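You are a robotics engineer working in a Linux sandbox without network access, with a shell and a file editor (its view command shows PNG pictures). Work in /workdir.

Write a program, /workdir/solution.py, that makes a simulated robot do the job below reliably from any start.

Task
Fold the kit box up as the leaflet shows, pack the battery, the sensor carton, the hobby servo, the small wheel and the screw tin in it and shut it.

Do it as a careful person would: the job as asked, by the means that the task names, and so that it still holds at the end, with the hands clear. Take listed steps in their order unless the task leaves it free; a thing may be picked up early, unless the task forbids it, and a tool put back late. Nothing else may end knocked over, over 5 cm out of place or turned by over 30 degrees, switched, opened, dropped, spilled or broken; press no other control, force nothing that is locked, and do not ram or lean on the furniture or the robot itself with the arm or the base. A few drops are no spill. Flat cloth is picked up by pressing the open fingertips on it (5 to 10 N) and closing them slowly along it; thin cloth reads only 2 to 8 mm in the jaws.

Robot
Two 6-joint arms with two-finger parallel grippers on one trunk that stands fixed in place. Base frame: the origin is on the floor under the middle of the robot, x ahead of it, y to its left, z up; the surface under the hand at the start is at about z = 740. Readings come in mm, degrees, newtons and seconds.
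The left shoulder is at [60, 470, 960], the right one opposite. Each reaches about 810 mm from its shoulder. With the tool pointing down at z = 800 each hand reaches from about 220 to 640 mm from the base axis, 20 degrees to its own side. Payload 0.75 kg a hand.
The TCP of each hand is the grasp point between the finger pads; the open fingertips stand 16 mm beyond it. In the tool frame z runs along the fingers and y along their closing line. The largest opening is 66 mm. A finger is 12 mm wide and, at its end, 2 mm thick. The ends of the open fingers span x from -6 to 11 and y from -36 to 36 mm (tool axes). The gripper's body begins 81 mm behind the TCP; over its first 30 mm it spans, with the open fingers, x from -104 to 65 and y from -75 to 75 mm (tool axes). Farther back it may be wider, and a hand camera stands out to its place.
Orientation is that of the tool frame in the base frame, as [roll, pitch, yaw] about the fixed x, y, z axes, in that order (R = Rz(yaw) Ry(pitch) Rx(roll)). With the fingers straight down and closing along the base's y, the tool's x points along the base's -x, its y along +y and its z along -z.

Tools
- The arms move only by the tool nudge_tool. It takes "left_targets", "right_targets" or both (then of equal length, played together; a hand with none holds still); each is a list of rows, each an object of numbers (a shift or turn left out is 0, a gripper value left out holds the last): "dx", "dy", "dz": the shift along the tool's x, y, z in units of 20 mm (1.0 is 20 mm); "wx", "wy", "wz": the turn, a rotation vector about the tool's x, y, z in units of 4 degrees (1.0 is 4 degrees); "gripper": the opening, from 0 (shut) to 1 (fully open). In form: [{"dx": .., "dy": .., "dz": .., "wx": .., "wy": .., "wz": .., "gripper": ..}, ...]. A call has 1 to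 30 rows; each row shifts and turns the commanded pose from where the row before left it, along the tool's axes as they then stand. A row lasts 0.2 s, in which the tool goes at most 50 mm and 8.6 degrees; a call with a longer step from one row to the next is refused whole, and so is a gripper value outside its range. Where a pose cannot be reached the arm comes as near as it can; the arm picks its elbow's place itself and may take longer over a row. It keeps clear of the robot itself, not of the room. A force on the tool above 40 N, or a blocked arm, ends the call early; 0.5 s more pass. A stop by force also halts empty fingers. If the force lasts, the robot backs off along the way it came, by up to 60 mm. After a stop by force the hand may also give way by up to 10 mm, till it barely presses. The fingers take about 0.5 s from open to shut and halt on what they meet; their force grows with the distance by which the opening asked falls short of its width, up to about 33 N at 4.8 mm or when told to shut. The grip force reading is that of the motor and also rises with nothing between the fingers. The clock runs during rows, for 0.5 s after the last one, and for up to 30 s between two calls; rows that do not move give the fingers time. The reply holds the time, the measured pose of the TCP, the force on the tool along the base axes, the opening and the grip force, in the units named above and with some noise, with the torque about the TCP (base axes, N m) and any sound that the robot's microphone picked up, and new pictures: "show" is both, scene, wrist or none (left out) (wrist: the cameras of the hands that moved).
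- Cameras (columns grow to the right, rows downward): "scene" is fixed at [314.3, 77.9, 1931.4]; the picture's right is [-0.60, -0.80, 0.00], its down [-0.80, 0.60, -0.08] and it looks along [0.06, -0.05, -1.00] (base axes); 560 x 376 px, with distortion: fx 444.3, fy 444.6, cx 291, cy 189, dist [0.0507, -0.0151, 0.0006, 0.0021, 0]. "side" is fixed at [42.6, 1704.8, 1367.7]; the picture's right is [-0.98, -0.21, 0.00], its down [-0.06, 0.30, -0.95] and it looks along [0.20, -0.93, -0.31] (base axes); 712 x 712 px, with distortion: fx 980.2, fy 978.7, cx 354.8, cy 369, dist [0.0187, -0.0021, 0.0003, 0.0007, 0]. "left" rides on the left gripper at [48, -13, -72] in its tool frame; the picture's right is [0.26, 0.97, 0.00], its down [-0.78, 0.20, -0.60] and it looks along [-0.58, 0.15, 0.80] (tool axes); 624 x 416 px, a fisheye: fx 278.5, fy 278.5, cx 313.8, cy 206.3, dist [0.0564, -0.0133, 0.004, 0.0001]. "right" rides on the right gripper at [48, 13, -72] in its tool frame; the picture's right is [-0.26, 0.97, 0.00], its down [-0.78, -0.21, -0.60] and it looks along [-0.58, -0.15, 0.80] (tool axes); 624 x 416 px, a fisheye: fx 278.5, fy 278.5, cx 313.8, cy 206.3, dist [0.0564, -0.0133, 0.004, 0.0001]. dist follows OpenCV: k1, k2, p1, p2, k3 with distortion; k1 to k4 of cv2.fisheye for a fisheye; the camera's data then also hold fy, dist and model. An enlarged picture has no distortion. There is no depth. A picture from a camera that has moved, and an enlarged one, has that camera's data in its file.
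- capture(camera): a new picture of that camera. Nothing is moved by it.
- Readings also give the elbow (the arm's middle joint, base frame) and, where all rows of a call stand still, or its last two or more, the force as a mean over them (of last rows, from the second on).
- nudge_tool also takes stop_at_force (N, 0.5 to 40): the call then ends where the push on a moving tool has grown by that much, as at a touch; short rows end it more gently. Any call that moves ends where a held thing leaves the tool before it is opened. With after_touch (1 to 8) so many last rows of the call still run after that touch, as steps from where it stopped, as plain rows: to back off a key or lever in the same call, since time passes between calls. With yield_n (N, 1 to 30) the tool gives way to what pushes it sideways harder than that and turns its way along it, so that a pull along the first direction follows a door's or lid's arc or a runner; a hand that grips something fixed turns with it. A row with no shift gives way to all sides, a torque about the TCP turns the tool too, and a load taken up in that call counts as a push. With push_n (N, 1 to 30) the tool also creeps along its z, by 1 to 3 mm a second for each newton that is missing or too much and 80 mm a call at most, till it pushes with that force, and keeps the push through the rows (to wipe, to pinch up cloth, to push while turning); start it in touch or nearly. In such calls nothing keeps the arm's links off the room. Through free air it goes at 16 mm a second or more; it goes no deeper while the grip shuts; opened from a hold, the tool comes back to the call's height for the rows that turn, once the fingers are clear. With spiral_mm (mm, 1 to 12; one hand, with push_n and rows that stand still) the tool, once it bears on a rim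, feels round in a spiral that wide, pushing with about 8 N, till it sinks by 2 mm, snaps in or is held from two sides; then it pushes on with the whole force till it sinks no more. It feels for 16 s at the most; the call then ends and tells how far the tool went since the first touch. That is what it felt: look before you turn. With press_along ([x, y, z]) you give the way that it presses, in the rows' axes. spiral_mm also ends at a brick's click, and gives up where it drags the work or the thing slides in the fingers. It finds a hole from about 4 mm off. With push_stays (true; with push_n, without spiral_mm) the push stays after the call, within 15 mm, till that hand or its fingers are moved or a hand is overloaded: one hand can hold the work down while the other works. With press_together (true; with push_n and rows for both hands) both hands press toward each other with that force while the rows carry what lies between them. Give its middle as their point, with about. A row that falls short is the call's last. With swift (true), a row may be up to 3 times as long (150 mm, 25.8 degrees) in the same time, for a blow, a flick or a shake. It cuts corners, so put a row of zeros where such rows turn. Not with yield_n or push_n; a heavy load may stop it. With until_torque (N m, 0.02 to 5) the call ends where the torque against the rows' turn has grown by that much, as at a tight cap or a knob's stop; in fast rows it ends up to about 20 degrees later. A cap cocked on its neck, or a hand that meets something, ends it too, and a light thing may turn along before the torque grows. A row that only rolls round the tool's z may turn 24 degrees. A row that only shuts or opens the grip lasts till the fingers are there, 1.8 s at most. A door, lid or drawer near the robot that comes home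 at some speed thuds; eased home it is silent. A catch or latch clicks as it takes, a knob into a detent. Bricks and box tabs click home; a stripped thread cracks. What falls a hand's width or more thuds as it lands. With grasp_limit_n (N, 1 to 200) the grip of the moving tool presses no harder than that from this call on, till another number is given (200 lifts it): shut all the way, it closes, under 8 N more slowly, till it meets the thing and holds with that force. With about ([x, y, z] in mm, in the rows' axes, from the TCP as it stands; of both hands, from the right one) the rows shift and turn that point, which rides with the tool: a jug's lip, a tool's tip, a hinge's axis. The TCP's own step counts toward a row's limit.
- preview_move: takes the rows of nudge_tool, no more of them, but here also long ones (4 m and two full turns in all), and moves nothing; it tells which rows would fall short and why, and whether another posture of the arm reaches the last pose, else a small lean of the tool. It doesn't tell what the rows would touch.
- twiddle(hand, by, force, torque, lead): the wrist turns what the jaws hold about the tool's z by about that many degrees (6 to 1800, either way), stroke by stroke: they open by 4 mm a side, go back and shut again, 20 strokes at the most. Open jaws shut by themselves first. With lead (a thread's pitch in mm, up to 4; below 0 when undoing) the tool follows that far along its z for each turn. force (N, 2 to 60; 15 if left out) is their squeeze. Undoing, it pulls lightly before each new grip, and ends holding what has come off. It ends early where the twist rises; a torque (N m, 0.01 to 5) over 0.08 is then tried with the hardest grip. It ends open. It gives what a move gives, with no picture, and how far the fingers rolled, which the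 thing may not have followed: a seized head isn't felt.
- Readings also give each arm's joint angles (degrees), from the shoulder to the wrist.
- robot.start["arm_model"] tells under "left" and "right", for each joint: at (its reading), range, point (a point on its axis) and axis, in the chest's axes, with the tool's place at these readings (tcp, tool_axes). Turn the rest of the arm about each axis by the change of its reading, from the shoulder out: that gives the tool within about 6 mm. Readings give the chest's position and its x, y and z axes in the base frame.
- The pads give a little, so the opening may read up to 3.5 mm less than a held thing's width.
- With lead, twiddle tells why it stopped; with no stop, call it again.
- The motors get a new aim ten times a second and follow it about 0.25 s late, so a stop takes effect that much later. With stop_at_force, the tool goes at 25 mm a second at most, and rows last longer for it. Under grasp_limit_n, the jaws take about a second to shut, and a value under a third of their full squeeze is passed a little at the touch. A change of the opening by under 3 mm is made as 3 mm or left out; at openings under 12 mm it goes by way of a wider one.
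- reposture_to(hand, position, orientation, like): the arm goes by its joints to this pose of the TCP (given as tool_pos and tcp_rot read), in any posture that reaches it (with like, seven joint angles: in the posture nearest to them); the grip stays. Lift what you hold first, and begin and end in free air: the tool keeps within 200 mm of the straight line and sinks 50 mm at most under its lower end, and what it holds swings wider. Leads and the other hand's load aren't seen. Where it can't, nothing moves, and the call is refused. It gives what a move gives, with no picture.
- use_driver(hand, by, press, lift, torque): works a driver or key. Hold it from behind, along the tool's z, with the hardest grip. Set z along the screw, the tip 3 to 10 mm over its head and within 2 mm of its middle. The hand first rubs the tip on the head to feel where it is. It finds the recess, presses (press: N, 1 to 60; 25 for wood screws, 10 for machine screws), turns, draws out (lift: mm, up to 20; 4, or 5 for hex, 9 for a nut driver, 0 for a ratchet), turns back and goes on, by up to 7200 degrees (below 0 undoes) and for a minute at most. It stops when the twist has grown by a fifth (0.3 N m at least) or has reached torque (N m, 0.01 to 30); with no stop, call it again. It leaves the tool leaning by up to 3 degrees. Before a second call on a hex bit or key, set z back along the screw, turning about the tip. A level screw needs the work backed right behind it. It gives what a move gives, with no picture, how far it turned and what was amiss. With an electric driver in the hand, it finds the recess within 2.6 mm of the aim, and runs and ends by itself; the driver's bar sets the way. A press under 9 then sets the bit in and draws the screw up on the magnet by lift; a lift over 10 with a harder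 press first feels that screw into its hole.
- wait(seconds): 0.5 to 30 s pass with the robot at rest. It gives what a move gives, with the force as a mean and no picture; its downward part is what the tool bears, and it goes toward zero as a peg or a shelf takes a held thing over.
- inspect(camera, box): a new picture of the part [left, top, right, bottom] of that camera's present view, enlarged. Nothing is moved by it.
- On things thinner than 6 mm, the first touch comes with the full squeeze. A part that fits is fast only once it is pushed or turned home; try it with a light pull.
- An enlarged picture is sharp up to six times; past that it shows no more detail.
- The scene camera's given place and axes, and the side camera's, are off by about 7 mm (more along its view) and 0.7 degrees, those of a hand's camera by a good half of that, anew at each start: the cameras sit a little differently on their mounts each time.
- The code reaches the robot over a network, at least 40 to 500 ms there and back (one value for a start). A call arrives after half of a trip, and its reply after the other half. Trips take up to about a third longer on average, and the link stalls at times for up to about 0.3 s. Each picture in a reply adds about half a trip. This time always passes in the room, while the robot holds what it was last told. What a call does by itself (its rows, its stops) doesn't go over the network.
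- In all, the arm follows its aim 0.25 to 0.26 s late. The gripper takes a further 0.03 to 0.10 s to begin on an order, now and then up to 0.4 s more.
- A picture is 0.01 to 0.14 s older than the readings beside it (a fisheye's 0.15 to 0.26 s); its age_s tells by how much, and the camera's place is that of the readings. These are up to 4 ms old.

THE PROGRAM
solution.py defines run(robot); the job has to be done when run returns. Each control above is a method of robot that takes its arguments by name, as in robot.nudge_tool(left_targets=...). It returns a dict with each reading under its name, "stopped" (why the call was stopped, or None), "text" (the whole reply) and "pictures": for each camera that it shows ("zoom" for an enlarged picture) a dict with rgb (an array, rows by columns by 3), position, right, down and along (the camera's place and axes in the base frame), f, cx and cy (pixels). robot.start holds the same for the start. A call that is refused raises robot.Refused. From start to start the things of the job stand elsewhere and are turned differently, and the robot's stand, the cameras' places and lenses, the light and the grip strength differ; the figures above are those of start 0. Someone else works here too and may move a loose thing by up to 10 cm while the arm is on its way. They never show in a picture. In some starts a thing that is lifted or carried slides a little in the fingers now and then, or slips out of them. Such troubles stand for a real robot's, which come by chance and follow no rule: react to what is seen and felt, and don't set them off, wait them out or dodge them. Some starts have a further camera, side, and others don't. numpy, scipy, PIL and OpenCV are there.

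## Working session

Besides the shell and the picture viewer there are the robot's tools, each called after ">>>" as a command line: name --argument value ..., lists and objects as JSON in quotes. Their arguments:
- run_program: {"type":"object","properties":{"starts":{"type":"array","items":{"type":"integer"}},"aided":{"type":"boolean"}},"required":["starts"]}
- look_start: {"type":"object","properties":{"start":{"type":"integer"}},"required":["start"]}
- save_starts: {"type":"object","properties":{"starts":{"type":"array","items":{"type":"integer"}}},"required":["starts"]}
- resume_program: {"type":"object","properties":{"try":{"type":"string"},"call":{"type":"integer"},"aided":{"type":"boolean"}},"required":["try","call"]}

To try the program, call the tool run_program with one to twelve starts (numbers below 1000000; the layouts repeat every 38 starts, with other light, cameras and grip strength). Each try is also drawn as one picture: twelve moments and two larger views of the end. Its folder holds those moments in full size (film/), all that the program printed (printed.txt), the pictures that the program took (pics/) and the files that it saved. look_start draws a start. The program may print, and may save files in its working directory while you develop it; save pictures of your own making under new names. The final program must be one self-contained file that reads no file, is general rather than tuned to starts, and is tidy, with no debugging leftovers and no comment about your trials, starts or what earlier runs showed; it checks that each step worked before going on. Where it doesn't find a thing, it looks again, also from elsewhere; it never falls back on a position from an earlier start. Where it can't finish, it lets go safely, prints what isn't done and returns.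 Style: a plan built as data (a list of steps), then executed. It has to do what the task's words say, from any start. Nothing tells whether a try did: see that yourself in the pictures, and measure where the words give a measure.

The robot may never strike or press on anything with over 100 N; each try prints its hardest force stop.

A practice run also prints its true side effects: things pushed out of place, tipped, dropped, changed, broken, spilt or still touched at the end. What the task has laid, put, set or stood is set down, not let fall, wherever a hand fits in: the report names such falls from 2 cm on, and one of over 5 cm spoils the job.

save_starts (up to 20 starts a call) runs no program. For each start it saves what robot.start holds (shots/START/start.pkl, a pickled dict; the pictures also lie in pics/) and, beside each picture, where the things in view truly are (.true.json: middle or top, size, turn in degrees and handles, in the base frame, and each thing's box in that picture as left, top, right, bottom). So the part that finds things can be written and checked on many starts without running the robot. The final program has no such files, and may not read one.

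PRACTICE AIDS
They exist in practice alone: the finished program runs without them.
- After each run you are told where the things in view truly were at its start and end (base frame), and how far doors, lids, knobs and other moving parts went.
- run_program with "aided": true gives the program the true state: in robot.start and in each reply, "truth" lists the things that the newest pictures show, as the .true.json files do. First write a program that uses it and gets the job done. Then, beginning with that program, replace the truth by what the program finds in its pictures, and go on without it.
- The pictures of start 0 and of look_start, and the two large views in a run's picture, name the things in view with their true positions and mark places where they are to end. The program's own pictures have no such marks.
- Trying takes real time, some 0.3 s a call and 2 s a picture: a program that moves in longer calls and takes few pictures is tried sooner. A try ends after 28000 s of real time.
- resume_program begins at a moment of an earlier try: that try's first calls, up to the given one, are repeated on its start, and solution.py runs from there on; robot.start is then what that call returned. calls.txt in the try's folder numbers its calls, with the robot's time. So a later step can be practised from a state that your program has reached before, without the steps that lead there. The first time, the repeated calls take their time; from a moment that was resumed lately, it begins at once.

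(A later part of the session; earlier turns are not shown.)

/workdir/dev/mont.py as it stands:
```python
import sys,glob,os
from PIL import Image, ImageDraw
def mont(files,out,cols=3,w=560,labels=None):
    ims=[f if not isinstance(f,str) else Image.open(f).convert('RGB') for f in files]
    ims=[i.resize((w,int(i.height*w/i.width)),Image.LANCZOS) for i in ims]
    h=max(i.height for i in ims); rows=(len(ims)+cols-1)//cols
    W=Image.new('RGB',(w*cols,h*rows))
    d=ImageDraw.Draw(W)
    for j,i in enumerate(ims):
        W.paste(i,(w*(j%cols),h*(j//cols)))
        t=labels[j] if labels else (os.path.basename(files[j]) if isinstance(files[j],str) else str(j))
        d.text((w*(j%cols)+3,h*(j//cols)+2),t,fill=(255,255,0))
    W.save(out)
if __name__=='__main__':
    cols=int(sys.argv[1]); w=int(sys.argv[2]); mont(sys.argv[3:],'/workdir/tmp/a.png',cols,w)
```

```bash
cd /workdir; cat runs/055_start0/out.txt | cut -c1-230; echo; cat runs/055_start1/out.txt | cut -c1-230 | head -40
```

```text
0 == 0 find the blank and the things t=0
12  item battery [539.  295.  126.5] 0.85 true [540.0, 304.0, 749.0] 128.0
12  item sensor carton [487. 397. 139.] 0.81 true [483.0, 406.0, 750.0] -41.0
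12  item hobby servo [303.  434.  110.5] 0.86 true [301.0, 436.0, 750.0] 20.0
12  item small wheel [ 335. -416.    0.] 0.84 true [341.0, -412.0, 750.0] 125.0
12  item screw tin [ 430. -387.    0.] 0.93 true [435.0, -381.0, 750.0] 57.0
12 == 1 make room around the blank t=34
12 == 2 slide the blank between the hands t=34
13  look r [411.8  42.7 178. ] err [ 1.8 -5.3 -1. ] share 0.96/1   | 
13 == 3 fold up the near side t=42
14  look l [409.4  42.6 177.9] err [-0.6 -5.4 -1.1] share 0.91/2 s72 Rs=1(0) | 
16    miss [ 2.8  3.  -1. ] l [ 97 -68 107] F[ 1 -1  0] w66 | r [-29  50   3] F[ 4  7 26] w0
17    miss [ 2.2 -1.   0.1] l [118 -51   3] F[-1  0 29] w66 | r [-29  50   3] F[ 3  4 24] w0
19    miss [-0.1 -0.2  0.1] l [116 -50  46] F[-1  3 -2] w66 | r [-29  50   3] F[ 5  7 27] w0
20  look l [409.7  43.1 178. ] err [-0.3 -4.9 -1. ] share 0.88/2 s72 Rs=13(13) | Rs=13
21    miss [ 2.1 -1.6  0.3] l [118 -52   3] F[ 1  0 31] w66 | r [-29  51   3] F[ 3  3 24] w0
23    miss [0.4 0.3 0.3] l [117 -50  46] F[-2  3  0] w66 | r [-29  51   3] F[ 5  5 27] w0
24  look l [410.1  42.8 178. ] err [-0.9 -5.2 -1. ] share 0.88/2 s70 Rs=20(20) | Rs=20
26    miss [ 2.9 -2.4 -1.2] l [ 29 -53  23] F[ 8 -5 21] w66 | r [-29  50   3] F[-5 -3 24] w0
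27    miss [ 1.8 -2.5 -2.9] l [ 27 -53  19] F[ 6 -3 19] w66 | r [-29  50   3] F[-5 -3 25] w0
30  look l [409.4  42.6 178. ] err [-1.6 -5.4 -1. ] share 0.93/2 s32 Rs=96(94) Rfe=-42(-40) Rbe=-40(-40) | Rs=94 Rfe=-40 Rbe=-40
30 == 4 fold up the far side t=101
31  look l [412.7  42.6 178.1] err [ 1.7 -5.4 -0.9] share 0.90/2 s63 Ls=1(0) | Rs=94 Rbe=-40
32    miss [ 4.1  2.4 -0.5] l [-97 -71 107] F[ 3 -2  0] w66 | r [36 50  4] F[ 2  5 25] w0
33    miss [ 2.4 -1.4 -1.6] l [-114  -52    1] F[ 1 -2 26] w66 | r [36 50  4] F[ 3  3 23] w0
34    miss [ 0.1  0.1 -0.2] l [-116  -50   46] F[ 4 -3  1] w66 | r [36 49  4] F[ 2  3 27] w0
35  look l [411.9  44.  178.5] err [ 1.9 -5.  -0.5] share 0.89/2 s72 Ls=13(11) | Rs=94 Rbe=-40 Ls=11
36    miss [ 2.  -1.4 -0.2] l [-114  -52    3] F[ 3 -3 26] w66 | r [36 50  4] F[ 0  0 23] w0
37    miss [ 1.3 -0.5 -0.4] l [-115  -51   46] F[ 4 -3  0] w66 | r [36 49  4] F[ 3  3 26] w0
38  look l [408.8  48.3 179.3] err [ 0.8 -1.7 -0.7] share 0.86/2 s70 Ls=19(19) | front=1 Rs=94 Rbe=-39 Ls=19
40    miss [-2.8  0.7  3.7] l [-29 -50  28] F[-9  5 12] w66 | r [34 53  4] F[ 2 -1 24] w0
41    miss [-2.3  0.9  5. ] l [-26 -49  25] F[-3 -1 20] w66 | r [34 53  4] F[ 1 -2 25] w0
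42    miss [-0.1  0.6  1. ] l [-23 -50  18] F[-6  2 17] w66 | r [34 53  4] F[ 1 -2 25] w0
45  look l [406.2  46.6 180.2] err [-0.8 -4.4 -0.8] share 0.90/2 s75 Ls=96(95) Lfe=-43(-43) Lbe=-43(-43) | Rs=94 Rbe=-39 Ls=95 Lfe=-43 Lbe=-43
45 == 5 fold in the far front ear t=154
46  look l [405.5  46.8 180. ] err [-1.5 -4.2 -1. ] share 0.83/2 s22 Lfe=-43(?) Ls=96(95) | Rs=94 Rfe=-39 Rbe=-39 Ls=95 Lbe=-43
47    miss [ 1.3  4.2 -0.8] l [   0 -150  129] F[-3  3 -1] w66 | r [ 1 60  4] F[ 5  5 31] w0
48    miss [-3.2 -2.4  1.5] l [-39 -70  17] F[ 4 -3  1] w30 | r [ 1 60  4] F[-2 -2 21] w0
51  look l [405.6  46.7 180.1] err [-1.4 -4.3 -0.9] share 0.82/2 s32 Lfe=87(86) Ls=88(87) | Rs=94 Rbe=-39 Ls=87 Lfe=86 Lbe=-43
51 == 6 fold in the near front ear t=176
52  look l [406.1  46.1 180. ] err [-0.9 -4.9 -1. ] share 0.88/2 s23 Rfe=-40(?) Rs=94(94) | Rs=94 Rbe=-39 Ls=87 Lfe=86 Lbe=-43
53    miss [ 4.2  1.4 -0.1] l [ 40 -66  16] F[ 1 -3  2] w30 | r [ 2 59  4] F[ 0 -1 23] w0
56  look l [405.8  46.2 180. ] err [-1.2 -3.8 -1. ] share 0.84/2 s32 Rfe=91(89) Rs=84(83) | Rs=83 Rfe=89 Rbe=-39 Ls=87 Lfe=86 Lbe=-43
56 == 7 set the sides upright t=194
57  look l [406.   46.4 180. ] err [-1.  -3.6 -1. ] share 0.85/1  Rs=84(83) Ls=88(87) Rfe=91(89) Lfe=88(86) | Rs=83 Rfe=89 Rbe=-39 Ls=87 Lfe=86 Lbe=-43
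59  look l [406.2  45.7 180. ] err [-0.8 -4.3 -1. ] share 0.84/1  Rs=93(92) Ls=88(87) Rfe=91(89) Lfe=88(86) | Rs=92 Rfe=89 Rbe=-39 Ls=87 Lfe=86 Lbe=-43
59 == 8 fold up the front wall t=203
60  look l [407.6  47.1 180. ] err [ 0.6 -2.9 -1. ] share 0.92/2 s41 inner=1(0) front=-0(-0) | Rs=92 Rbe=-39 Ls=87 Lfe=86 Lbe=-43
61    miss [ 2.5  3.8 -0.7] l [   1 -165  111] F[ 1 -2  0] w66 | r [ 3 73  4] F[ 3  3 24] w0
62    miss [ 2.4 -0.6 -0.1] l [   2 -181    2] F[ 2 -2 30] w66 | r [ 2 73  4] F[ 1  1 22] w0
64    miss [ 0.5 -0.8 -0.3] l [   1 -181   45] F[-2  2 -2] w65 | r [ 2 73  4] F[ 1  2 26] w0
65  look l [407.5  47.2 180.1] err [ 0.5 -2.8 -0.9] share 0.93/2 s40 inner=15(14) front=0(-0) | top=1 inner=14 Rs=92 Rbe=-39 Ls=87 Lfe=86 Lbe=-43
69  look l [407.2  47.1 179.9] err [ 0.2 -2.9 -1.1] share 0.87/2 s46 front=45(45) inner=14(16) | front=45 top=1 inner=16 Rs=92 Rbe=-39 Ls=87 Lfe=86 Lbe=-43
69 == 9 fold down the inner wall t=240
70  look l [407.2  47.3 180. ] err [ 0.2 -2.7 -1. ] share 0.89/2 s44 front=46(45) inner=13(16) | front=45 top=1 inner=16 Rs=92 Rbe=-39 Ls=87 Lfe=86 Lbe=-43
72    miss [0.8 7.7 6.5] l [  1 -86  25] F[-3  6  3] w19 | r [ 2 73  4] F[-3 -3 23] w0
73    miss [-1.2 -8.6  1.2] l [ -1 -92  27] F[ 6 -9 14] w15 | r [ 2 74  4] F[-1 -2 24] w0
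75  look l [404.3  43.4 180.9] err [-2.7 -5.6  0.9] share 0.66/2 s74 front=50(52) inner=40(57) | front=52 top=52 inner=57 Rs=91 Rbe=-39 Ls=90 Lfe=87 Lbe=-43
79  look l [406.2  47.1 179.7] err [-0.8 -1.9 -0.3] share 0.67/4 s60 front=48(46) inner=75(57) | front=46 top=52 inner=57 Rs=91 Rfe=89 Rbe=-39 Ls=91 Lbe=-43
81    miss [-4.2 12.2 28.5] l [ -4 -81  47] F[-2  1  0] w51 | r [-1 77  4] F[0 0 1] w0
81 TROUBLE stopped in row 3 (left hand): the force on the tool passed its limit at 40 N (the readings are from after the stop); the commanded pose is now the measured one ['lock_front', 'move', 'move', 'move', 'play']
81    at l [ -4 -81  47] F[-2  1  0] w51 | r [-1 77  4] F[0 0 1] w0
82   peek trouble front=76 top=31 inner=87 Rs=91 Rfe=89 Rbe=-39 Lfe=89 Lbe=-43
88  look l [410.   48.9 177.9] err [-1.   2.9 -1.1] share 0.65/2 s76 front=55(52) inner=70(64) | front=52 top=22 inner=64 Rs=91 Rfe=89 Rbe=-39 Ls=92 Lfe=89
89    miss [ 3.1  2.9 -0.9] l [   8 -153  130] F[ 2 -2  0] w65 | r [ 3 72  4] F[ 4  5 27] w0
90    miss [ -8.2 -15.1  27.9] l [  -8 -109   46] F[-1 -2  6] w37 | r [ 1 75  4] F[3 5 8] w0
90 TROUBLE stopped in row 19 (left hand): the force on the tool passed its limit at 41 N (the readings are from after the stop); the commanded pose is now the measured one ['lock_front', 'move', 'move', 'move', 'play']
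90    at l [  -8 -109   46] F[-1 -2  6] w37 | r [ 1 75  4] F[3 5 8] w0
91   peek trouble front=43 top=34 inner=90 Rs=91 Rfe=95 Rbe=-39 Ls=92 Lfe=93
97  look l [414.4  41.1 176.6] err [-0.6 -2.9 -0.4] share 0.78/2 s54 front=53(52) inner=62(64) | front=52 top=22 inner=64 Rs=91 Rfe=89 Rbe=-39 Ls=92 Lfe=88
98    miss [ 2.8  2.3 -0.8] l [   7 -164  131] F[ 3 -2  0] w66 | r [ 3 72  4] F[ 3  6 32] w0
99    miss [-6.9 -3.3 29.6] l [ -7 -97  48] F[-2  1 -1] w42 | r [ 2 74  4] F[1 3 8] w0
99 TROUBLE stopped in row 21 (left hand): the force on the tool passed its limit at 41 N (the readings are from after the stop); the commanded pose is now the measured one ['lock_front', 'move', 'move', 'move', 'play']
99    at l [ -7 -97  48] F[-2  1 -1] w42 | r [ 2 74  4] F[1 3 8] w0
100   peek trouble front=61 top=30 inner=90 Rs=92 Rfe=127 Rbe=-39 Lfe=89 Lbe=-43
106  look l [417.1  43.6 175.3] err [-0.9  1.6 -0.7] share 0.65/10 s74 front=54(52) inner=40(64) | front=52 top=22 inner=64 Rs=92 Rfe=89 Rbe=-39 Ls=92 Lfe=89
107    miss [ 2.5  3.2 -0.8] l [   5 -153  131] F[1 0 0] w66 | r [ 2 73  4] F[ 4  5 25] w0
109    miss [1.1 8.2 3.7] l [  1 -85  22] F[-5  6  1] w8 | r [ 2 73  4] F[ 0  0 26] w0
110    miss [ 1.3  0.3 -1.3] l [  1 -88  21] F[ 3 -4 10] w15 | r [ 2 73  4] F[ 0  0 25] w0
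112  look l [418.7  32.  174.9] err [-0.3 -9.  -1.1] share 0.64/10 s78 front=44(52) inner=82(70) | front=52 top=22 inner=70 Rs=92 Rfe=89 Rbe=-39 Ls=92 Lbe=-43
116  look l [417.   41.7 175. ] err [-2.   0.7 -1. ] share 0.29/10 s80 front=38(41) inner=93(67) | front=41 top=19 inner=67 Rs=90 Rbe=-39 Ls=92 Lfe=88 Lbe=-43
118    miss [-5.8  0.3  6.2] l [ -6 -93  25] F[-7  4  2] w2 | r [ 2 71  4] F[ 0  0 25] w0
119    miss [-2.2  5.5  0.3] l [ -2 -94  25] F[-2  2  6] w7 | r [ 3 70  4] F[ 0 -1 24] w0
121  look l [414.8  42.3 176.1] err [-1.2  0.3 -0.9] share 0.65/8 s29 front=52(52) inner=79(39) | front=52 top=15 inner=39 Rs=89 Rbe=-39 Ls=91 Lfe=88 Lbe=-43
125  look l [413.4  39.6 176.8] err [-2.6 -2.4 -0.2] share 0.67/6 s57 front=63(44) inner=65(42) | front=44 top=15 inner=42 Rs=91 Rfe=89 Rbe=-39 Ls=92 Lbe=-43
127    miss [-5.6 -4.3  6.4] l [ -6 -98  25] F[-4  1  5] w4 | r [ 2 68  4] F[ 0 -1 25] w0
128    miss [-1.3  5.8  0.6] l [ -1 -97  26] F[-2  2  6] w7 | r [ 3 67  4] F[-1 -2 23] w0
130  look l [408.9  53.9 177. ] err [-5.1  9.9 -1. ] share 0.81/8 s44 front=60(52) inner=111(38) | front=52 top=15 inner=38 Rs=90 Rbe=-39 Ls=91 Lfe=88 Lbe=-43
133 TROUBLE the tabs did not click ['lock_front']
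133    at l [-46 -91  87] F[ 0  0 -2] w0 | r [-2 81  4] F[ 0  0 26] w0
134   peek trouble front=52 top=23 inner=53 Rs=91 Rbe=-39 Ls=91 Lfe=88 Lbe=-43
136 GAVE UP fold down the inner wall

0 == 0 find the blank and the things t=0
12  item battery [309.  471.   97.5] 0.84 true [309.0, 475.0, 749.0] -81.0
12  item sensor carton [581. 310. 171.] 0.87 true [578.0, 318.0, 750.0] 172.0
12  item hobby servo [337. 386. 339.] 0.84 true [338.0, 389.0, 750.0] -110.0
12  item small wheel [ 354. -423.    0.] 0.84 true [364.0, -425.0, 750.0] -38.0
12  item screw tin [ 537. -294.    0.] 0.92 true [546.0, -292.0, 750.0] 117.0
12 == 1 make room around the blank t=34
12 == 2 slide the blank between the hands t=34
13  look r [368.5  34.1 167.4] err [-4.5  0.1 -0.6] share 0.96/1   | 
14    miss [ 3.5 -2.4 -0.9] l [  3 -33   4] F[ 4 -3 30] w0 | r [  0 249 151] F[1 1 0] w66
15    miss [ 3.4  2.3 -0.7] l [  3 -33   4] F[ 2 -1 25] w0 | r [  3 229   3] F[ 1  1 24] w0
16 TROUBLE stopped in row 4 (right hand): the force on the tool passed its limit at 40 N (the readings are from after the stop); the commanded pose is now the measured one ['slide', 'move', 'play']
16    at l [  0 -20   5] F[ 2 -3  1] w0 | r [ 52 237   3] F[-1 -1  4] w0
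17   peek trouble 
23  look r [368.4  36.7 168.1] err [-4.6  0.7 -0.9] share 0.96/1   | 
24    miss [ 2.4 -4.4 -1.2] l [  2 -35   3] F[ 6 -6 33] w0 | r [  0 248 152] F[1 1 0] w66
25    miss [ 2.4  4.2 -0.9] l [  2 -35   3] F[ 3 -4 24] w0 | r [  2 231   2] F[ 3  5 33] w0
26 TROUBLE stopped in row 5 (right hand): the force on the tool passed its limit at 40 N (the readings are from after the stop); the commanded pose is now the measured one ['slide', 'move', 'play']
26    at l [ -1 -25   4] F[ 1 -1  3] w0 | r [ 48 237   3] F[-1 -1  0] w0
27   peek trouble 
33  look r [369.8  39.8 169. ] err [-4.2  0.8 -1. ] share 0.95/1   | 
34    miss [ 2.7 -3.  -0.8] l [  3 -33   4] F[ 3 -4 29] w0 | r [ -4 251 151] F[1 2 1] w66
35    miss [ 2.5  4.8 -0.8] l [  2 -33   4] F[ 2 -3 25] w0 | r [  3 231   2] F[ 1  4 32] w0
36 TROUBLE stopped in row 5 (right hand): the force on the tool passed its limit at 40 N (the readings are from after the stop); the commanded pose is now the measured one ['slide', 'move', 'play']
36    at l [ -1 -28   4] F[1 0 2] w0 | r [ 40 233   3] F[-1  0  7] w1
37   peek trouble 
43  look r [370.8  42.6 170.2] err [-4.2 -0.4 -0.8] share 0.95/1   | 
44    miss [ 3.5 -3.6 -0.7] l [  3 -34   4] F[ 1 -2 22] w0 | r [-44 239 151] F[1 2 0] w66
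45    miss [ 3.5  3.2 -0.7] l [  3 -34   4] F[ 1 -1 20] w0 | r [  3 230   3] F[ 3  4 31] w0
46 TROUBLE stopped in row 5 (right hand): the force on the tool passed its limit at 40 N (the readings are from after the stop); the commanded pose is now the measured one ['slide', 'move', 'play']
46    at l [ -1 -30   4] F[ 1 -2  3] w0 | r [ 38 232   3] F[-2 -1  1] w0
47   peek trouble 
49 GAVE UP slide the blank between the hands
```

```bash
cd /workdir; ls runs/055_start0 runs/055_start0/film | head -120; python3 dev/mont.py 3 600 runs/055_start0/o070.jpg runs/055_start0/o075.jpg runs/055_start0/o079.jpg runs/055_start0/p082_trouble.jpg runs/055_start0/o088.jpg runs/055_start0/p091_trouble.jpg
```

```text
runs/055_start0:
calls.txt
ck_0.pkl
ck_12.pkl
ck_13.pkl
ck_30.pkl
ck_45.pkl
ck_51.pkl
ck_56.pkl
ck_59.pkl
ck_69.pkl
film
film.png
fixed.pkl
log.jsonl
o013.jpg
o014.jpg
o020.jpg
o024.jpg
o030.jpg
o031.jpg
o035.jpg
o038.jpg
o045.jpg
o046.jpg
o051.jpg
o052.jpg
o056.jpg
o057.jpg
o059.jpg
o060.jpg
o065.jpg
o069.jpg
o070.jpg
o075.jpg
o079.jpg
o088.jpg
o097.jpg
o106.jpg
o112.jpg
o116.jpg
o121.jpg
o125.jpg
o130.jpg
out.txt
p082_trouble.jpg
p091_trouble.jpg
p100_trouble.jpg
p134_trouble.jpg
pics
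printed.txt
s003.jpg
s087.jpg
s096.jpg
s105.jpg
solution.py
v013.pkl
v014.pkl
v020.pkl
v024.pkl
v030.pkl
v031.pkl
v035.pkl
v038.pkl
v045.pkl
v046.pkl
v051.pkl
v052.pkl
v056.pkl
v057.pkl
v059.pkl
v060.pkl
v065.pkl
v069.pkl
v070.pkl
v075.pkl
v079.pkl
v088.pkl
v097.pkl
v106.pkl
v112.pkl
v116.pkl
v121.pkl
v125.pkl
v130.pkl

runs/055_start0/film:
00_0s.png
01_24s.png
02_53s.png
03_78s.png
04_111s.png
05_150s.png
06_185s.png
07_238s.png
08_304s.png
09_354s.png
10_422s.png
11_500s.png
```

View /workdir/tmp/a.png

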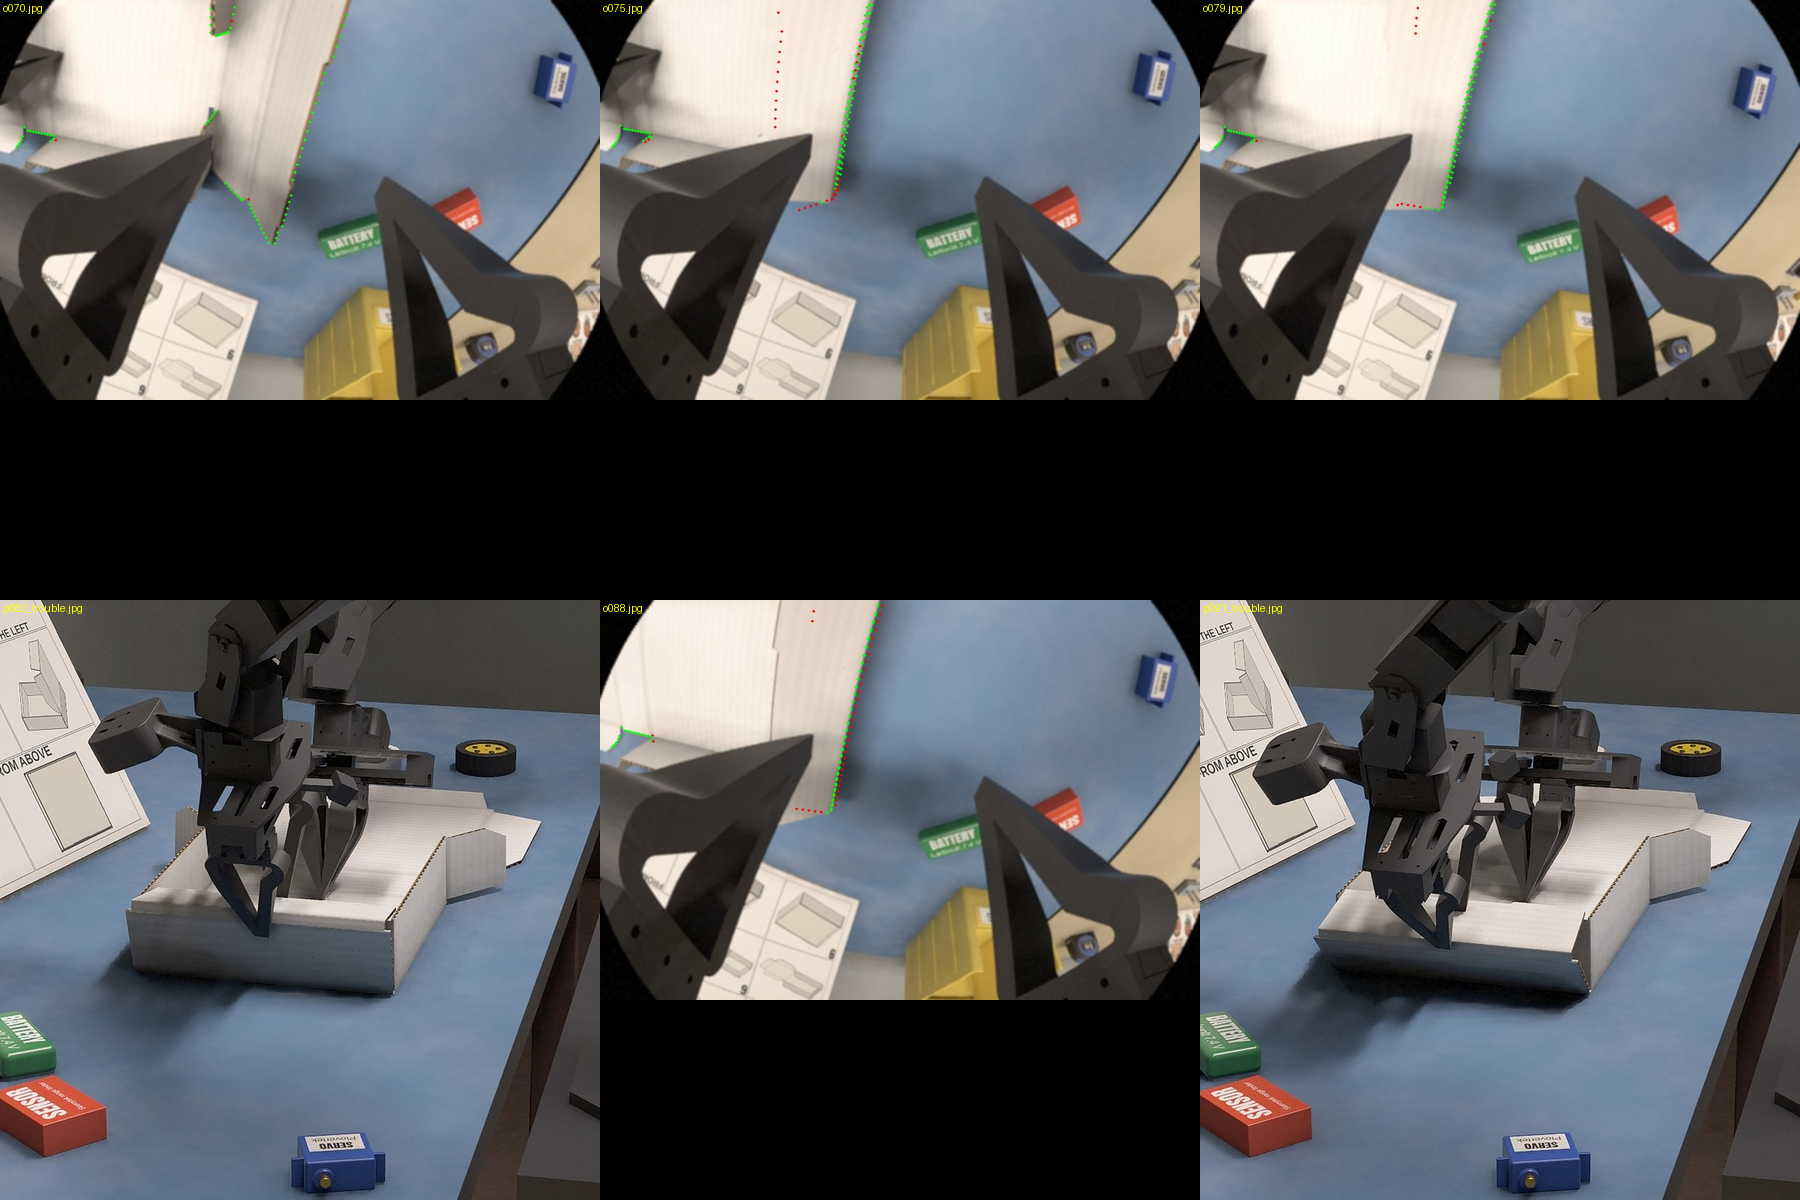

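```bash
cd /workdir && ls runs | tr '\n' ' '; for r in 041 042 043; do echo "=== $r"; cut -c1-220 runs/${r}_start0/out.txt | tail -32; done
```

```text
003_start6 004_start1 005_start0 005_start8 006_start0 006_start8 007_start0 008_start0 009_start0 010_start0 011_start0 012_start0 013_start0 014_start0 015_start0 016_start0 016_start16 016_start8 017_start0 018_start0 019_start0 020_start0 021_start0 022_start0 023_start0 024_start0 025_start0 026_start0 027_start0 028_start0 029_start0 030_start0 031_start0 032_start0 033_start0 034_start0 035_start0 036_start0 037_start0 038_start0 039_start0 040_start0 041_start0 042_start0 043_start0 044_start0 045_start0 046_start0 047_start0 048_start0 049_start0 050_start0 051_start0 052_start0 053_start0 054_start1 054_start16 054_start21 054_start29 054_start32 054_start37 054_start7 054_start9 055_start0 055_start1 055_start5 === 041
0 [ 1.2 73.  -1.3] [60.1 46.8 -1.3] [ 1.7 -2.6  1.4] 64.5 0.2 [ 1.3  1.9 -1.7]
74 r0 side front_wall=86 inner_wall=17 Lback_ear=-42 Lfront_ear=89 Rback_ear=-37 Rfront_ear=89 Rside=82 wall_top=4 box [406.0, 50.0, 741.0] -179.0
74  t=184 l tip [   1.3 -127.2   59.9] F [ 1.7 -2.6  1.4] w 64.5 | r tip [ 4.9 69.1  3.6] F [-0.9  1.1 25.1] w 0.0
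1 [-19.5  60.2  -1.1] [26.  40.1 -0.5] [  9.7 -14.5  18.6] 49.7 0.1 [ 0.8 -4.8 -2.9]
76 r1 side front_wall=92 inner_wall=34 Lback_ear=-42 Lfront_ear=117 Rback_ear=-37 Rfront_ear=100 Rside=83 wall_top=53 box [407.0, 50.0, 741.0] -180.0
76  t=186 l tip [  0.8 -99.9  50.2] F [  9.7 -14.5  18.6] w 49.7 | r tip [ 4.5 69.4  3.4] F [-2.2  1.1 23.8] w 0.0
77 !! {'stopped': 'stopped in row 5 (left hand): the force on the tool passed its limit at 41 N (the readings are from after the stop); the commanded pose is now the measured one', 'stopped in row 5 (left hand)': 'the fo
2 [-20.6  59.8   0.6] [20.2 41.3  2. ] [ 2.2 -3.2  6.5] 44.8 0.0 [ -1.3  -6.6 -15.6]
78 r2 side front_wall=91 inner_wall=30 Lback_ear=-42 Lfront_ear=110 Rback_ear=-37 Rfront_ear=100 Rside=84 wall_top=57 box [408.0, 48.0, 741.0] -180.0
78  t=188 l tip [ -1.3 -96.4  50.5] F [ 2.2 -3.2  6.5] w 44.8 | r tip [ 4.1 70.1  4.3] F [3.2 4.4 8.4] w 0.0
=== 042
-6 [-9.8 23.1  0.9] [-0.9 23.9  0.9] [ 0.9 -2.   9.4] 8.9 [-0.51, 0.02, 0.03] [172.2, 0.7, 178.3]
84 t-6 side front_wall=90 inner_wall=111 Lback_ear=-42 Lside=88 Rback_ear=-37 Rfront_ear=90 Rside=88 wall_top=69 box [407.0, 50.0, 741.0] -179.0
84  t=194 l tip [ -0.9 -91.2  23.5] F [ 0.9 -2.   9.4] w 8.9 | r tip [ 4.8 69.3  3.6] F [-0.4 -1.7 23.2] w 0.0
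-12 [-9.8 22.1  1.1] [ 1.3 24.4  1. ] [ 2.7 -3.7  8.1] 11.3 [-1.34, -0.57, -0.04] [166.2, 0.6, 178.8]
86 t-12 side front_wall=90 inner_wall=108 Lback_ear=-42 Lside=88 Rback_ear=-37 Rfront_ear=90 Rside=88 wall_top=72 box [407.0, 50.0, 741.0] -179.0
86  t=196 l tip [ -1.  -92.3  23.3] F [ 2.7 -3.7  8.1] w 11.3 | r tip [ 4.7 69.4  3.6] F [-0.7 -1.1 23.2] w 0.0
-18 [-9.9 20.6  1. ] [ 4.3 25.1  0.8] [ 1.2 -2.6  5.4] 14.9 [-1.46, -0.08, -0.03] [160.4, 0.4, 178.8]
88 t-18 side front_wall=90 inner_wall=107 Lback_ear=-42 Lside=88 Rback_ear=-37 Rfront_ear=90 Rside=88 wall_top=73 box [407.0, 50.0, 741.0] -179.0
88  t=197 l tip [ -0.9 -93.8  22.8] F [ 1.2 -2.6  5.4] w 14.9 | r tip [ 4.8 69.4  3.6] F [ 0.2 -0.4 24.5] w 0.0
90 end side front_wall=90 inner_wall=107 Lback_ear=-42 Lside=88 Rback_ear=-37 Rfront_ear=90 Rside=88 wall_top=72 box [407.0, 50.0, 741.0] -179.0
90 end t=200 l tip [  0.1 -59.4 131. ] F [-4.6  3.6 -0.5] w 65.9 | r tip [ 4.9 69.4  3.7] F [-1.4 -0.6 23.5] w 0.0
=== 043
93 !! {'heard': 'click, click'}
10 [  1.3 -89.6  57.3] [ 0.1  0.4 14.1] ['clock: 205.4', 'heard: click, click']
94 t10 side front_wall=90 inner_wall=99 Lback_ear=-42 Lside=89 Rback_ear=-37 Rfront_ear=90 Rside=89 wall_top=80 box [407.0, 50.0, 741.0] -179.0
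94  t=205 l tip [  1.3 -89.6  57.3] F [ 0.1  0.4 14.1] w 0.0 | r tip [ 4.8 69.4  3.6] F [-1.8 -2.8 21.2] w 0.0
20 [  1.3 -89.2  57.3] [ 2.  -1.6 19.6] ['clock: 207.2']
96 t20 side front_wall=90 inner_wall=99 Lback_ear=-42 Lside=89 Rback_ear=-37 Rfront_ear=90 Rside=89 wall_top=80 box [407.0, 50.0, 741.0] -179.0
96  t=207 l tip [  1.3 -89.2  57.3] F [ 2.  -1.6 19.6] w 0.0 | r tip [ 4.8 69.4  3.6] F [-1.6 -2.1 22.6] w 0.0
30 [  1.2 -88.9  56.9] [ 2.2 -1.9 25.9] ['clock: 208.9']
98 t30 side front_wall=90 inner_wall=96 Lback_ear=-42 Lside=89 Rback_ear=-37 Rfront_ear=90 Rside=89 wall_top=83 box [407.0, 50.0, 741.0] -179.0
98  t=209 l tip [  1.2 -88.9  56.9] F [ 2.2 -1.9 25.9] w 0.0 | r tip [ 4.7 69.4  3.6] F [-1.2 -2.3 22.4] w 0.0
100 end side front_wall=90 inner_wall=95 Lback_ear=-42 Lside=89 Rback_ear=-37 Rfront_ear=90 Rside=89 wall_top=84 box [407.0, 50.0, 741.0] -179.0
100 end t=212 l tip [  1.7 -30.  111.5] F [ 2.7 -4.2 -0.2] w 65.9 | r tip [ 4.9 69.4  3.6] F [-0.3 -1.6 24.9] w 0.0
```

```bash
cd /workdir && sed -n 60,114p dev/fold2.py | cut -c1-200; cat src/d_box.py | head -110
```

```text
            q = under + polar(L - h, t)
            push = (polar(1, t + 90) - polar(min(.5, (t - 90) / 100), t)) * M / (L - h) + polar(k.pop('extra', 0), t + 90)
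        return cut.way(*q, tilt, 33, push * share, **k)
    h = min(14, L * sind(rest) - 1)
    u, z = polar(L, rest) - (0, h)
    ways = [cut.way(u + 7, z + h + 15, tilt, 33, grip=66), cut.way(u + 7, z + 3, tilt, 33, step=10), cut.way(u + 6, z, tilt, 33, step=3), at(rest, h, step=2.5, dwell=1)]
    for t in np.linspace(rest, most, int((most - rest) / 7) + 2)[1:]:
        ways.append(at(t, np.interp(t, (55, 90), (h, 14)), down=np.interp(t, (45, 65), (0, 4 * (h < 13))), step=8))
    if press: ways.append(at(most + 1, 14, extra=press, step=.25))
    end = rest_after(most)
    back = [at(t, 14, .8 * (t - end) / (most - end), step=12) for t in np.linspace(most, end, 7)[1:]]
    u = max(0, L * cosd(end)) + 10
    return ways, back + [cut.way(u, L - 14, tilt, 33, step=10), cut.way(u, L + 25, tilt, 33)]

def hold(job, arm, p, R, force=22):
    p = p - R[:, 2] * 4.85 * abs(R[2, 0] / R[2, 2])
    job.hands.move({arm: [Way(p + Z * 70, R, 0), Way(p + Z * (CARD + 6), R), Way(p + Z * CARD, R, push=(0, 0, -force), step=1.5)]}, step=25)
def lift(job, arm, by=60):
    p, R = arm.pose(); job.hands.move({arm: [Way(p + Z, R, step=.5), Way(p + Z * by, R)]}, step=20)
def gaps(job, arm, other, ways):
    pts = hand_points(other, *other.pose(), other.width)
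    say('   hand gap', min(hand_gap(arm, w.p, w.R, 66, pts) for w in ways).round())
def lean(box, toward, angle, camera):
    return box.R @ aim(-Z * cosd(angle) - vec(*toward, 0) * sind(angle), vec(*camera, 0))

def reach_of(R, sign, height, toward):
    """How far one finger stands out from the middle of its tip's inner edge in a level direction, up to this height."""
    foot = np.array([(x, sign * y, 0) for x in (4.9, -4.9) for y in (0, 2.5)]) @ R.T
    slope = np.array([(x, sign * y, -1) for x in (.21, -.35) for y in (.09, .42)]) @ R.T
    return (np.vstack([foot, foot + slope * ((height - foot[:, 2]) / slope[:, 2])[:, None]]) @ toward).max()

def ear_ways(box, s, e, R, most, r=44., tip=14.):
    sign = np.sign(R[:, 1] @ box.R[:, 0] * s)
    def finger(p, w, **k): return Way(p - R[:, 1] * sign * w / 2, R, w, **k)
    def at(a, share=1., off=0., **k):
        ahead = box.R @ vec(-s * cosd(a), -e * sind(a), 0)
        p = box.point(s * (SIDE - r * sind(a)), e * (EAR + r * cosd(a)), tip) - ahead * (reach_of(R, sign, 50 - tip, ahead) + 1.4 + off)
        return finger(p, np.interp(a, (10, 70), (66, 30)) if share == 1 else 30, push=ahead * share * moment(47, a + 45) / r, **k)
    first = box.point(s * (SIDE + 54), e * (EAR + 30), tip)
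    ways = [finger(first + Z * 65, 66), finger(first, 66), finger(box.point(s * (SIDE + 25), e * (EAR + 34), tip), 66, step=10)]
    ways += [at(a, step=9) for a in np.linspace(0, most, int(most / 12) + 2)]
    end = rest_after(most) - 5
    back = [at(a, .9 * (a - end) / (most - end), step=14) for a in np.linspace(most, end, 5)[1:]]
    return ways, back + [at(end, 0, 8), Way(at(end, 0, 8).p + Z * 60, R)]
def bent(cut, arm):
    u, z, _ = cut.finger(arm); u += 1.5
    return np.degrees(np.arctan2(z - CARD / 2, u) + np.arcsin(CARD / 2 / np.hypot(u, z - CARD / 2)))
def set_crease(job, arm, brace, cut, last, most, seconds=5):
    H = job.hands
    for k in range(4):
        short = most - bent(cut, arm); say('   bent', round(most - short, 1), cut.finger(arm), arm.force)
        if short < 1.5: break
        last.p = last.p + cut.v(*polar(min(short, 8) * .66, most + 90)); last.step, last.dwell = 2, 3
        H.move({arm: last}, brace=brace)
    H.call('wait', seconds=seconds); say('   bent', round(bent(cut, arm), 1), cut.finger(arm), arm.force)

# ---------------------------------------------------------------- the kit box
# Box axes: origin on the table under the floor's middle, y toward the lid, z up.

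CARD = 2.8
SIDE, END, EAR, WALL = 91.6, 96.6, 93.2, 53.0
ROLL, LID_END, WING = 156.3, 332.4, 87.0


def mirrored(half):
    return np.array(list(half) + [(-x, y) for x, y in half[::-1]], float)


def make_panels():
    """name: (parent, point on the crease, direction away from it, outline when flat)."""
    panels = {
        'floor': (None, None, None, mirrored([(SIDE, -END), (SIDE, END)])),
        'front': ('floor', (0, -END), (0, -1), mirrored([(92.3, -END - WALL), (92.3, -101.7), (90.8, -END)])),
        'top': ('front', (0, -END - WALL), (0, -1), mirrored([(87.9, -ROLL), (88.3, -END - WALL)])),
        'inner': ('top', (0, -ROLL), (0, -1), mirrored(
            [(33, -206.4), (35.7, -209.4), (65.7, -209.4), (68.5, -206.4), (84.9, -206.4), (87.9, -ROLL)])),
        'back': ('floor', (0, END), (0, 1), mirrored([(90.8, END), (90.8, END + WALL)])),
        'lid': ('back', (0, END + WALL), (0, 1), mirrored([(WING, END + WALL), (WING, LID_END)])),
        'flap': ('lid', (0, LID_END), (0, 1), mirrored([(81.6, LID_END), (69.7, 375.8)]))}
    ear = np.array([(94.5, EAR), (141.6, EAR), (141.6, 132), (131.5, 152.4), (94.5, 152.4)])
    wall = np.array([(SIDE, -EAR), (143.3, -EAR), (143.3, EAR), (SIDE, EAR)])
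    wing = np.array([(WING, 155.8), (95, 157.6), (103, 162.8), (113, 173.4), (122.3, 187.5), (131, 204.8),
                     (131.4, 307.4), (WING, 325)])
    for s in (1, -1):
        panels['side', s] = 'floor', (s * SIDE, 0), (s, 0), (wall * (s, 1))[::s]
        panels['front ear', s] = ('side', s), (0, -EAR), (0, -1), (ear * (s, -1))[::-s]
        panels['back ear', s] = ('side', s), (0, EAR), (0, 1), (ear * (s, 1))[::s]
        panels['wing', s] = 'lid', (s * WING, 0), (s, 0), (wing * (s, 1))[::s]
    return panels


PANELS = make_panels()
SLOTS = [np.array([(x - 18.5, -92), (x - 18.5, -87.2), (x + 18.5, -87.2), (x + 18.5, -92)]) for x in (50.1, -50.1)]


def in_outline(outline, xy):
    """Which of the points lie inside a polygon."""
    a, b = outline[:, None], np.roll(outline, -1, 0)[:, None]
    spans = (a[..., 1] > xy[:, 1]) != (b[..., 1] > xy[:, 1])
    at = a[..., 0] + (xy[:, 1] - a[..., 1]) * (b[..., 0] - a[..., 0]) / (b[..., 1] - a[..., 1] + 1e-9)
    return (spans & (xy[:, 0] < at)).sum(0) % 2 == 1


def edge_points(outline, step=5.0):
    """Points along an outline with their outward directions."""
    P, N = [], []
    for a, b in zip(outline, np.roll(outline, -1, 0)):
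        length = np.linalg.norm(b - a)
        if length > 9:
            t = (b - a) / length
            for s in np.linspace(3, length - 3, max(1, int(length / step))):
                P.append(a + s * t)
                N.append((t[1], -t[0]))
    return np.array(P), np.array(N)


def blank_rim():
    """Points on the upper rim of the flat blank where the table shows beside it."""
    P, N = map(np.vstack, zip(*[edge_points(o) for o in [p[3] for p in PANELS.values()] + SLOTS]))
    free = ~np.any([in_outline(p[3], P + 4 * N) for p in PANELS.values()], 0)
    free |= np.any([in_outline(o, P + N) for o in SLOTS], 0)
    return np.c_[P, np.full(len(P), CARD)][free], np.c_[N, np.zeros(len(N))][free]


RIM, RIM_OUT = blank_rim()


class Box:
    """Where the box lies and how far each crease is folded."""

    def __init__(self, x, y, yaw):
        self.at = vec(x, y, yaw)
        self.fold = {name: 0.0 for name in PANELS}

    @property
    def R(self):
        return rot(Z * self.at[2])

    @property
    def origin(self):
        return vec(self.at[0], self.at[1], TABLE)

    def point(self, *p):
        return np.asarray(p[0] if len(p) == 1 else p, float) @ self.R.T + self.origin

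    def local(self, P):
        return (P - self.origin) @ self.R

    def moved(self, at):
        other = Box(*at)
        other.fold = dict(self.fold)
        return other

    def outlines(self):
        """Each panel's corners as they now stand, in box axes."""
        return [np.c_[panel[3], np.full(len(panel[3]), CARD / 2)] @ R.T + t
                for panel, (R, t) in zip(PANELS.values(), self.frames().values())]

    def frames(self):
        """For each panel the turn and shift from its flat place to its folded one, in box axes."""
        out = {}
        for name, (parent, crease, away, _) in PANELS.items():
            if parent is None:
                out[name] = np.eye(3), np.zeros(3)
                continue
```

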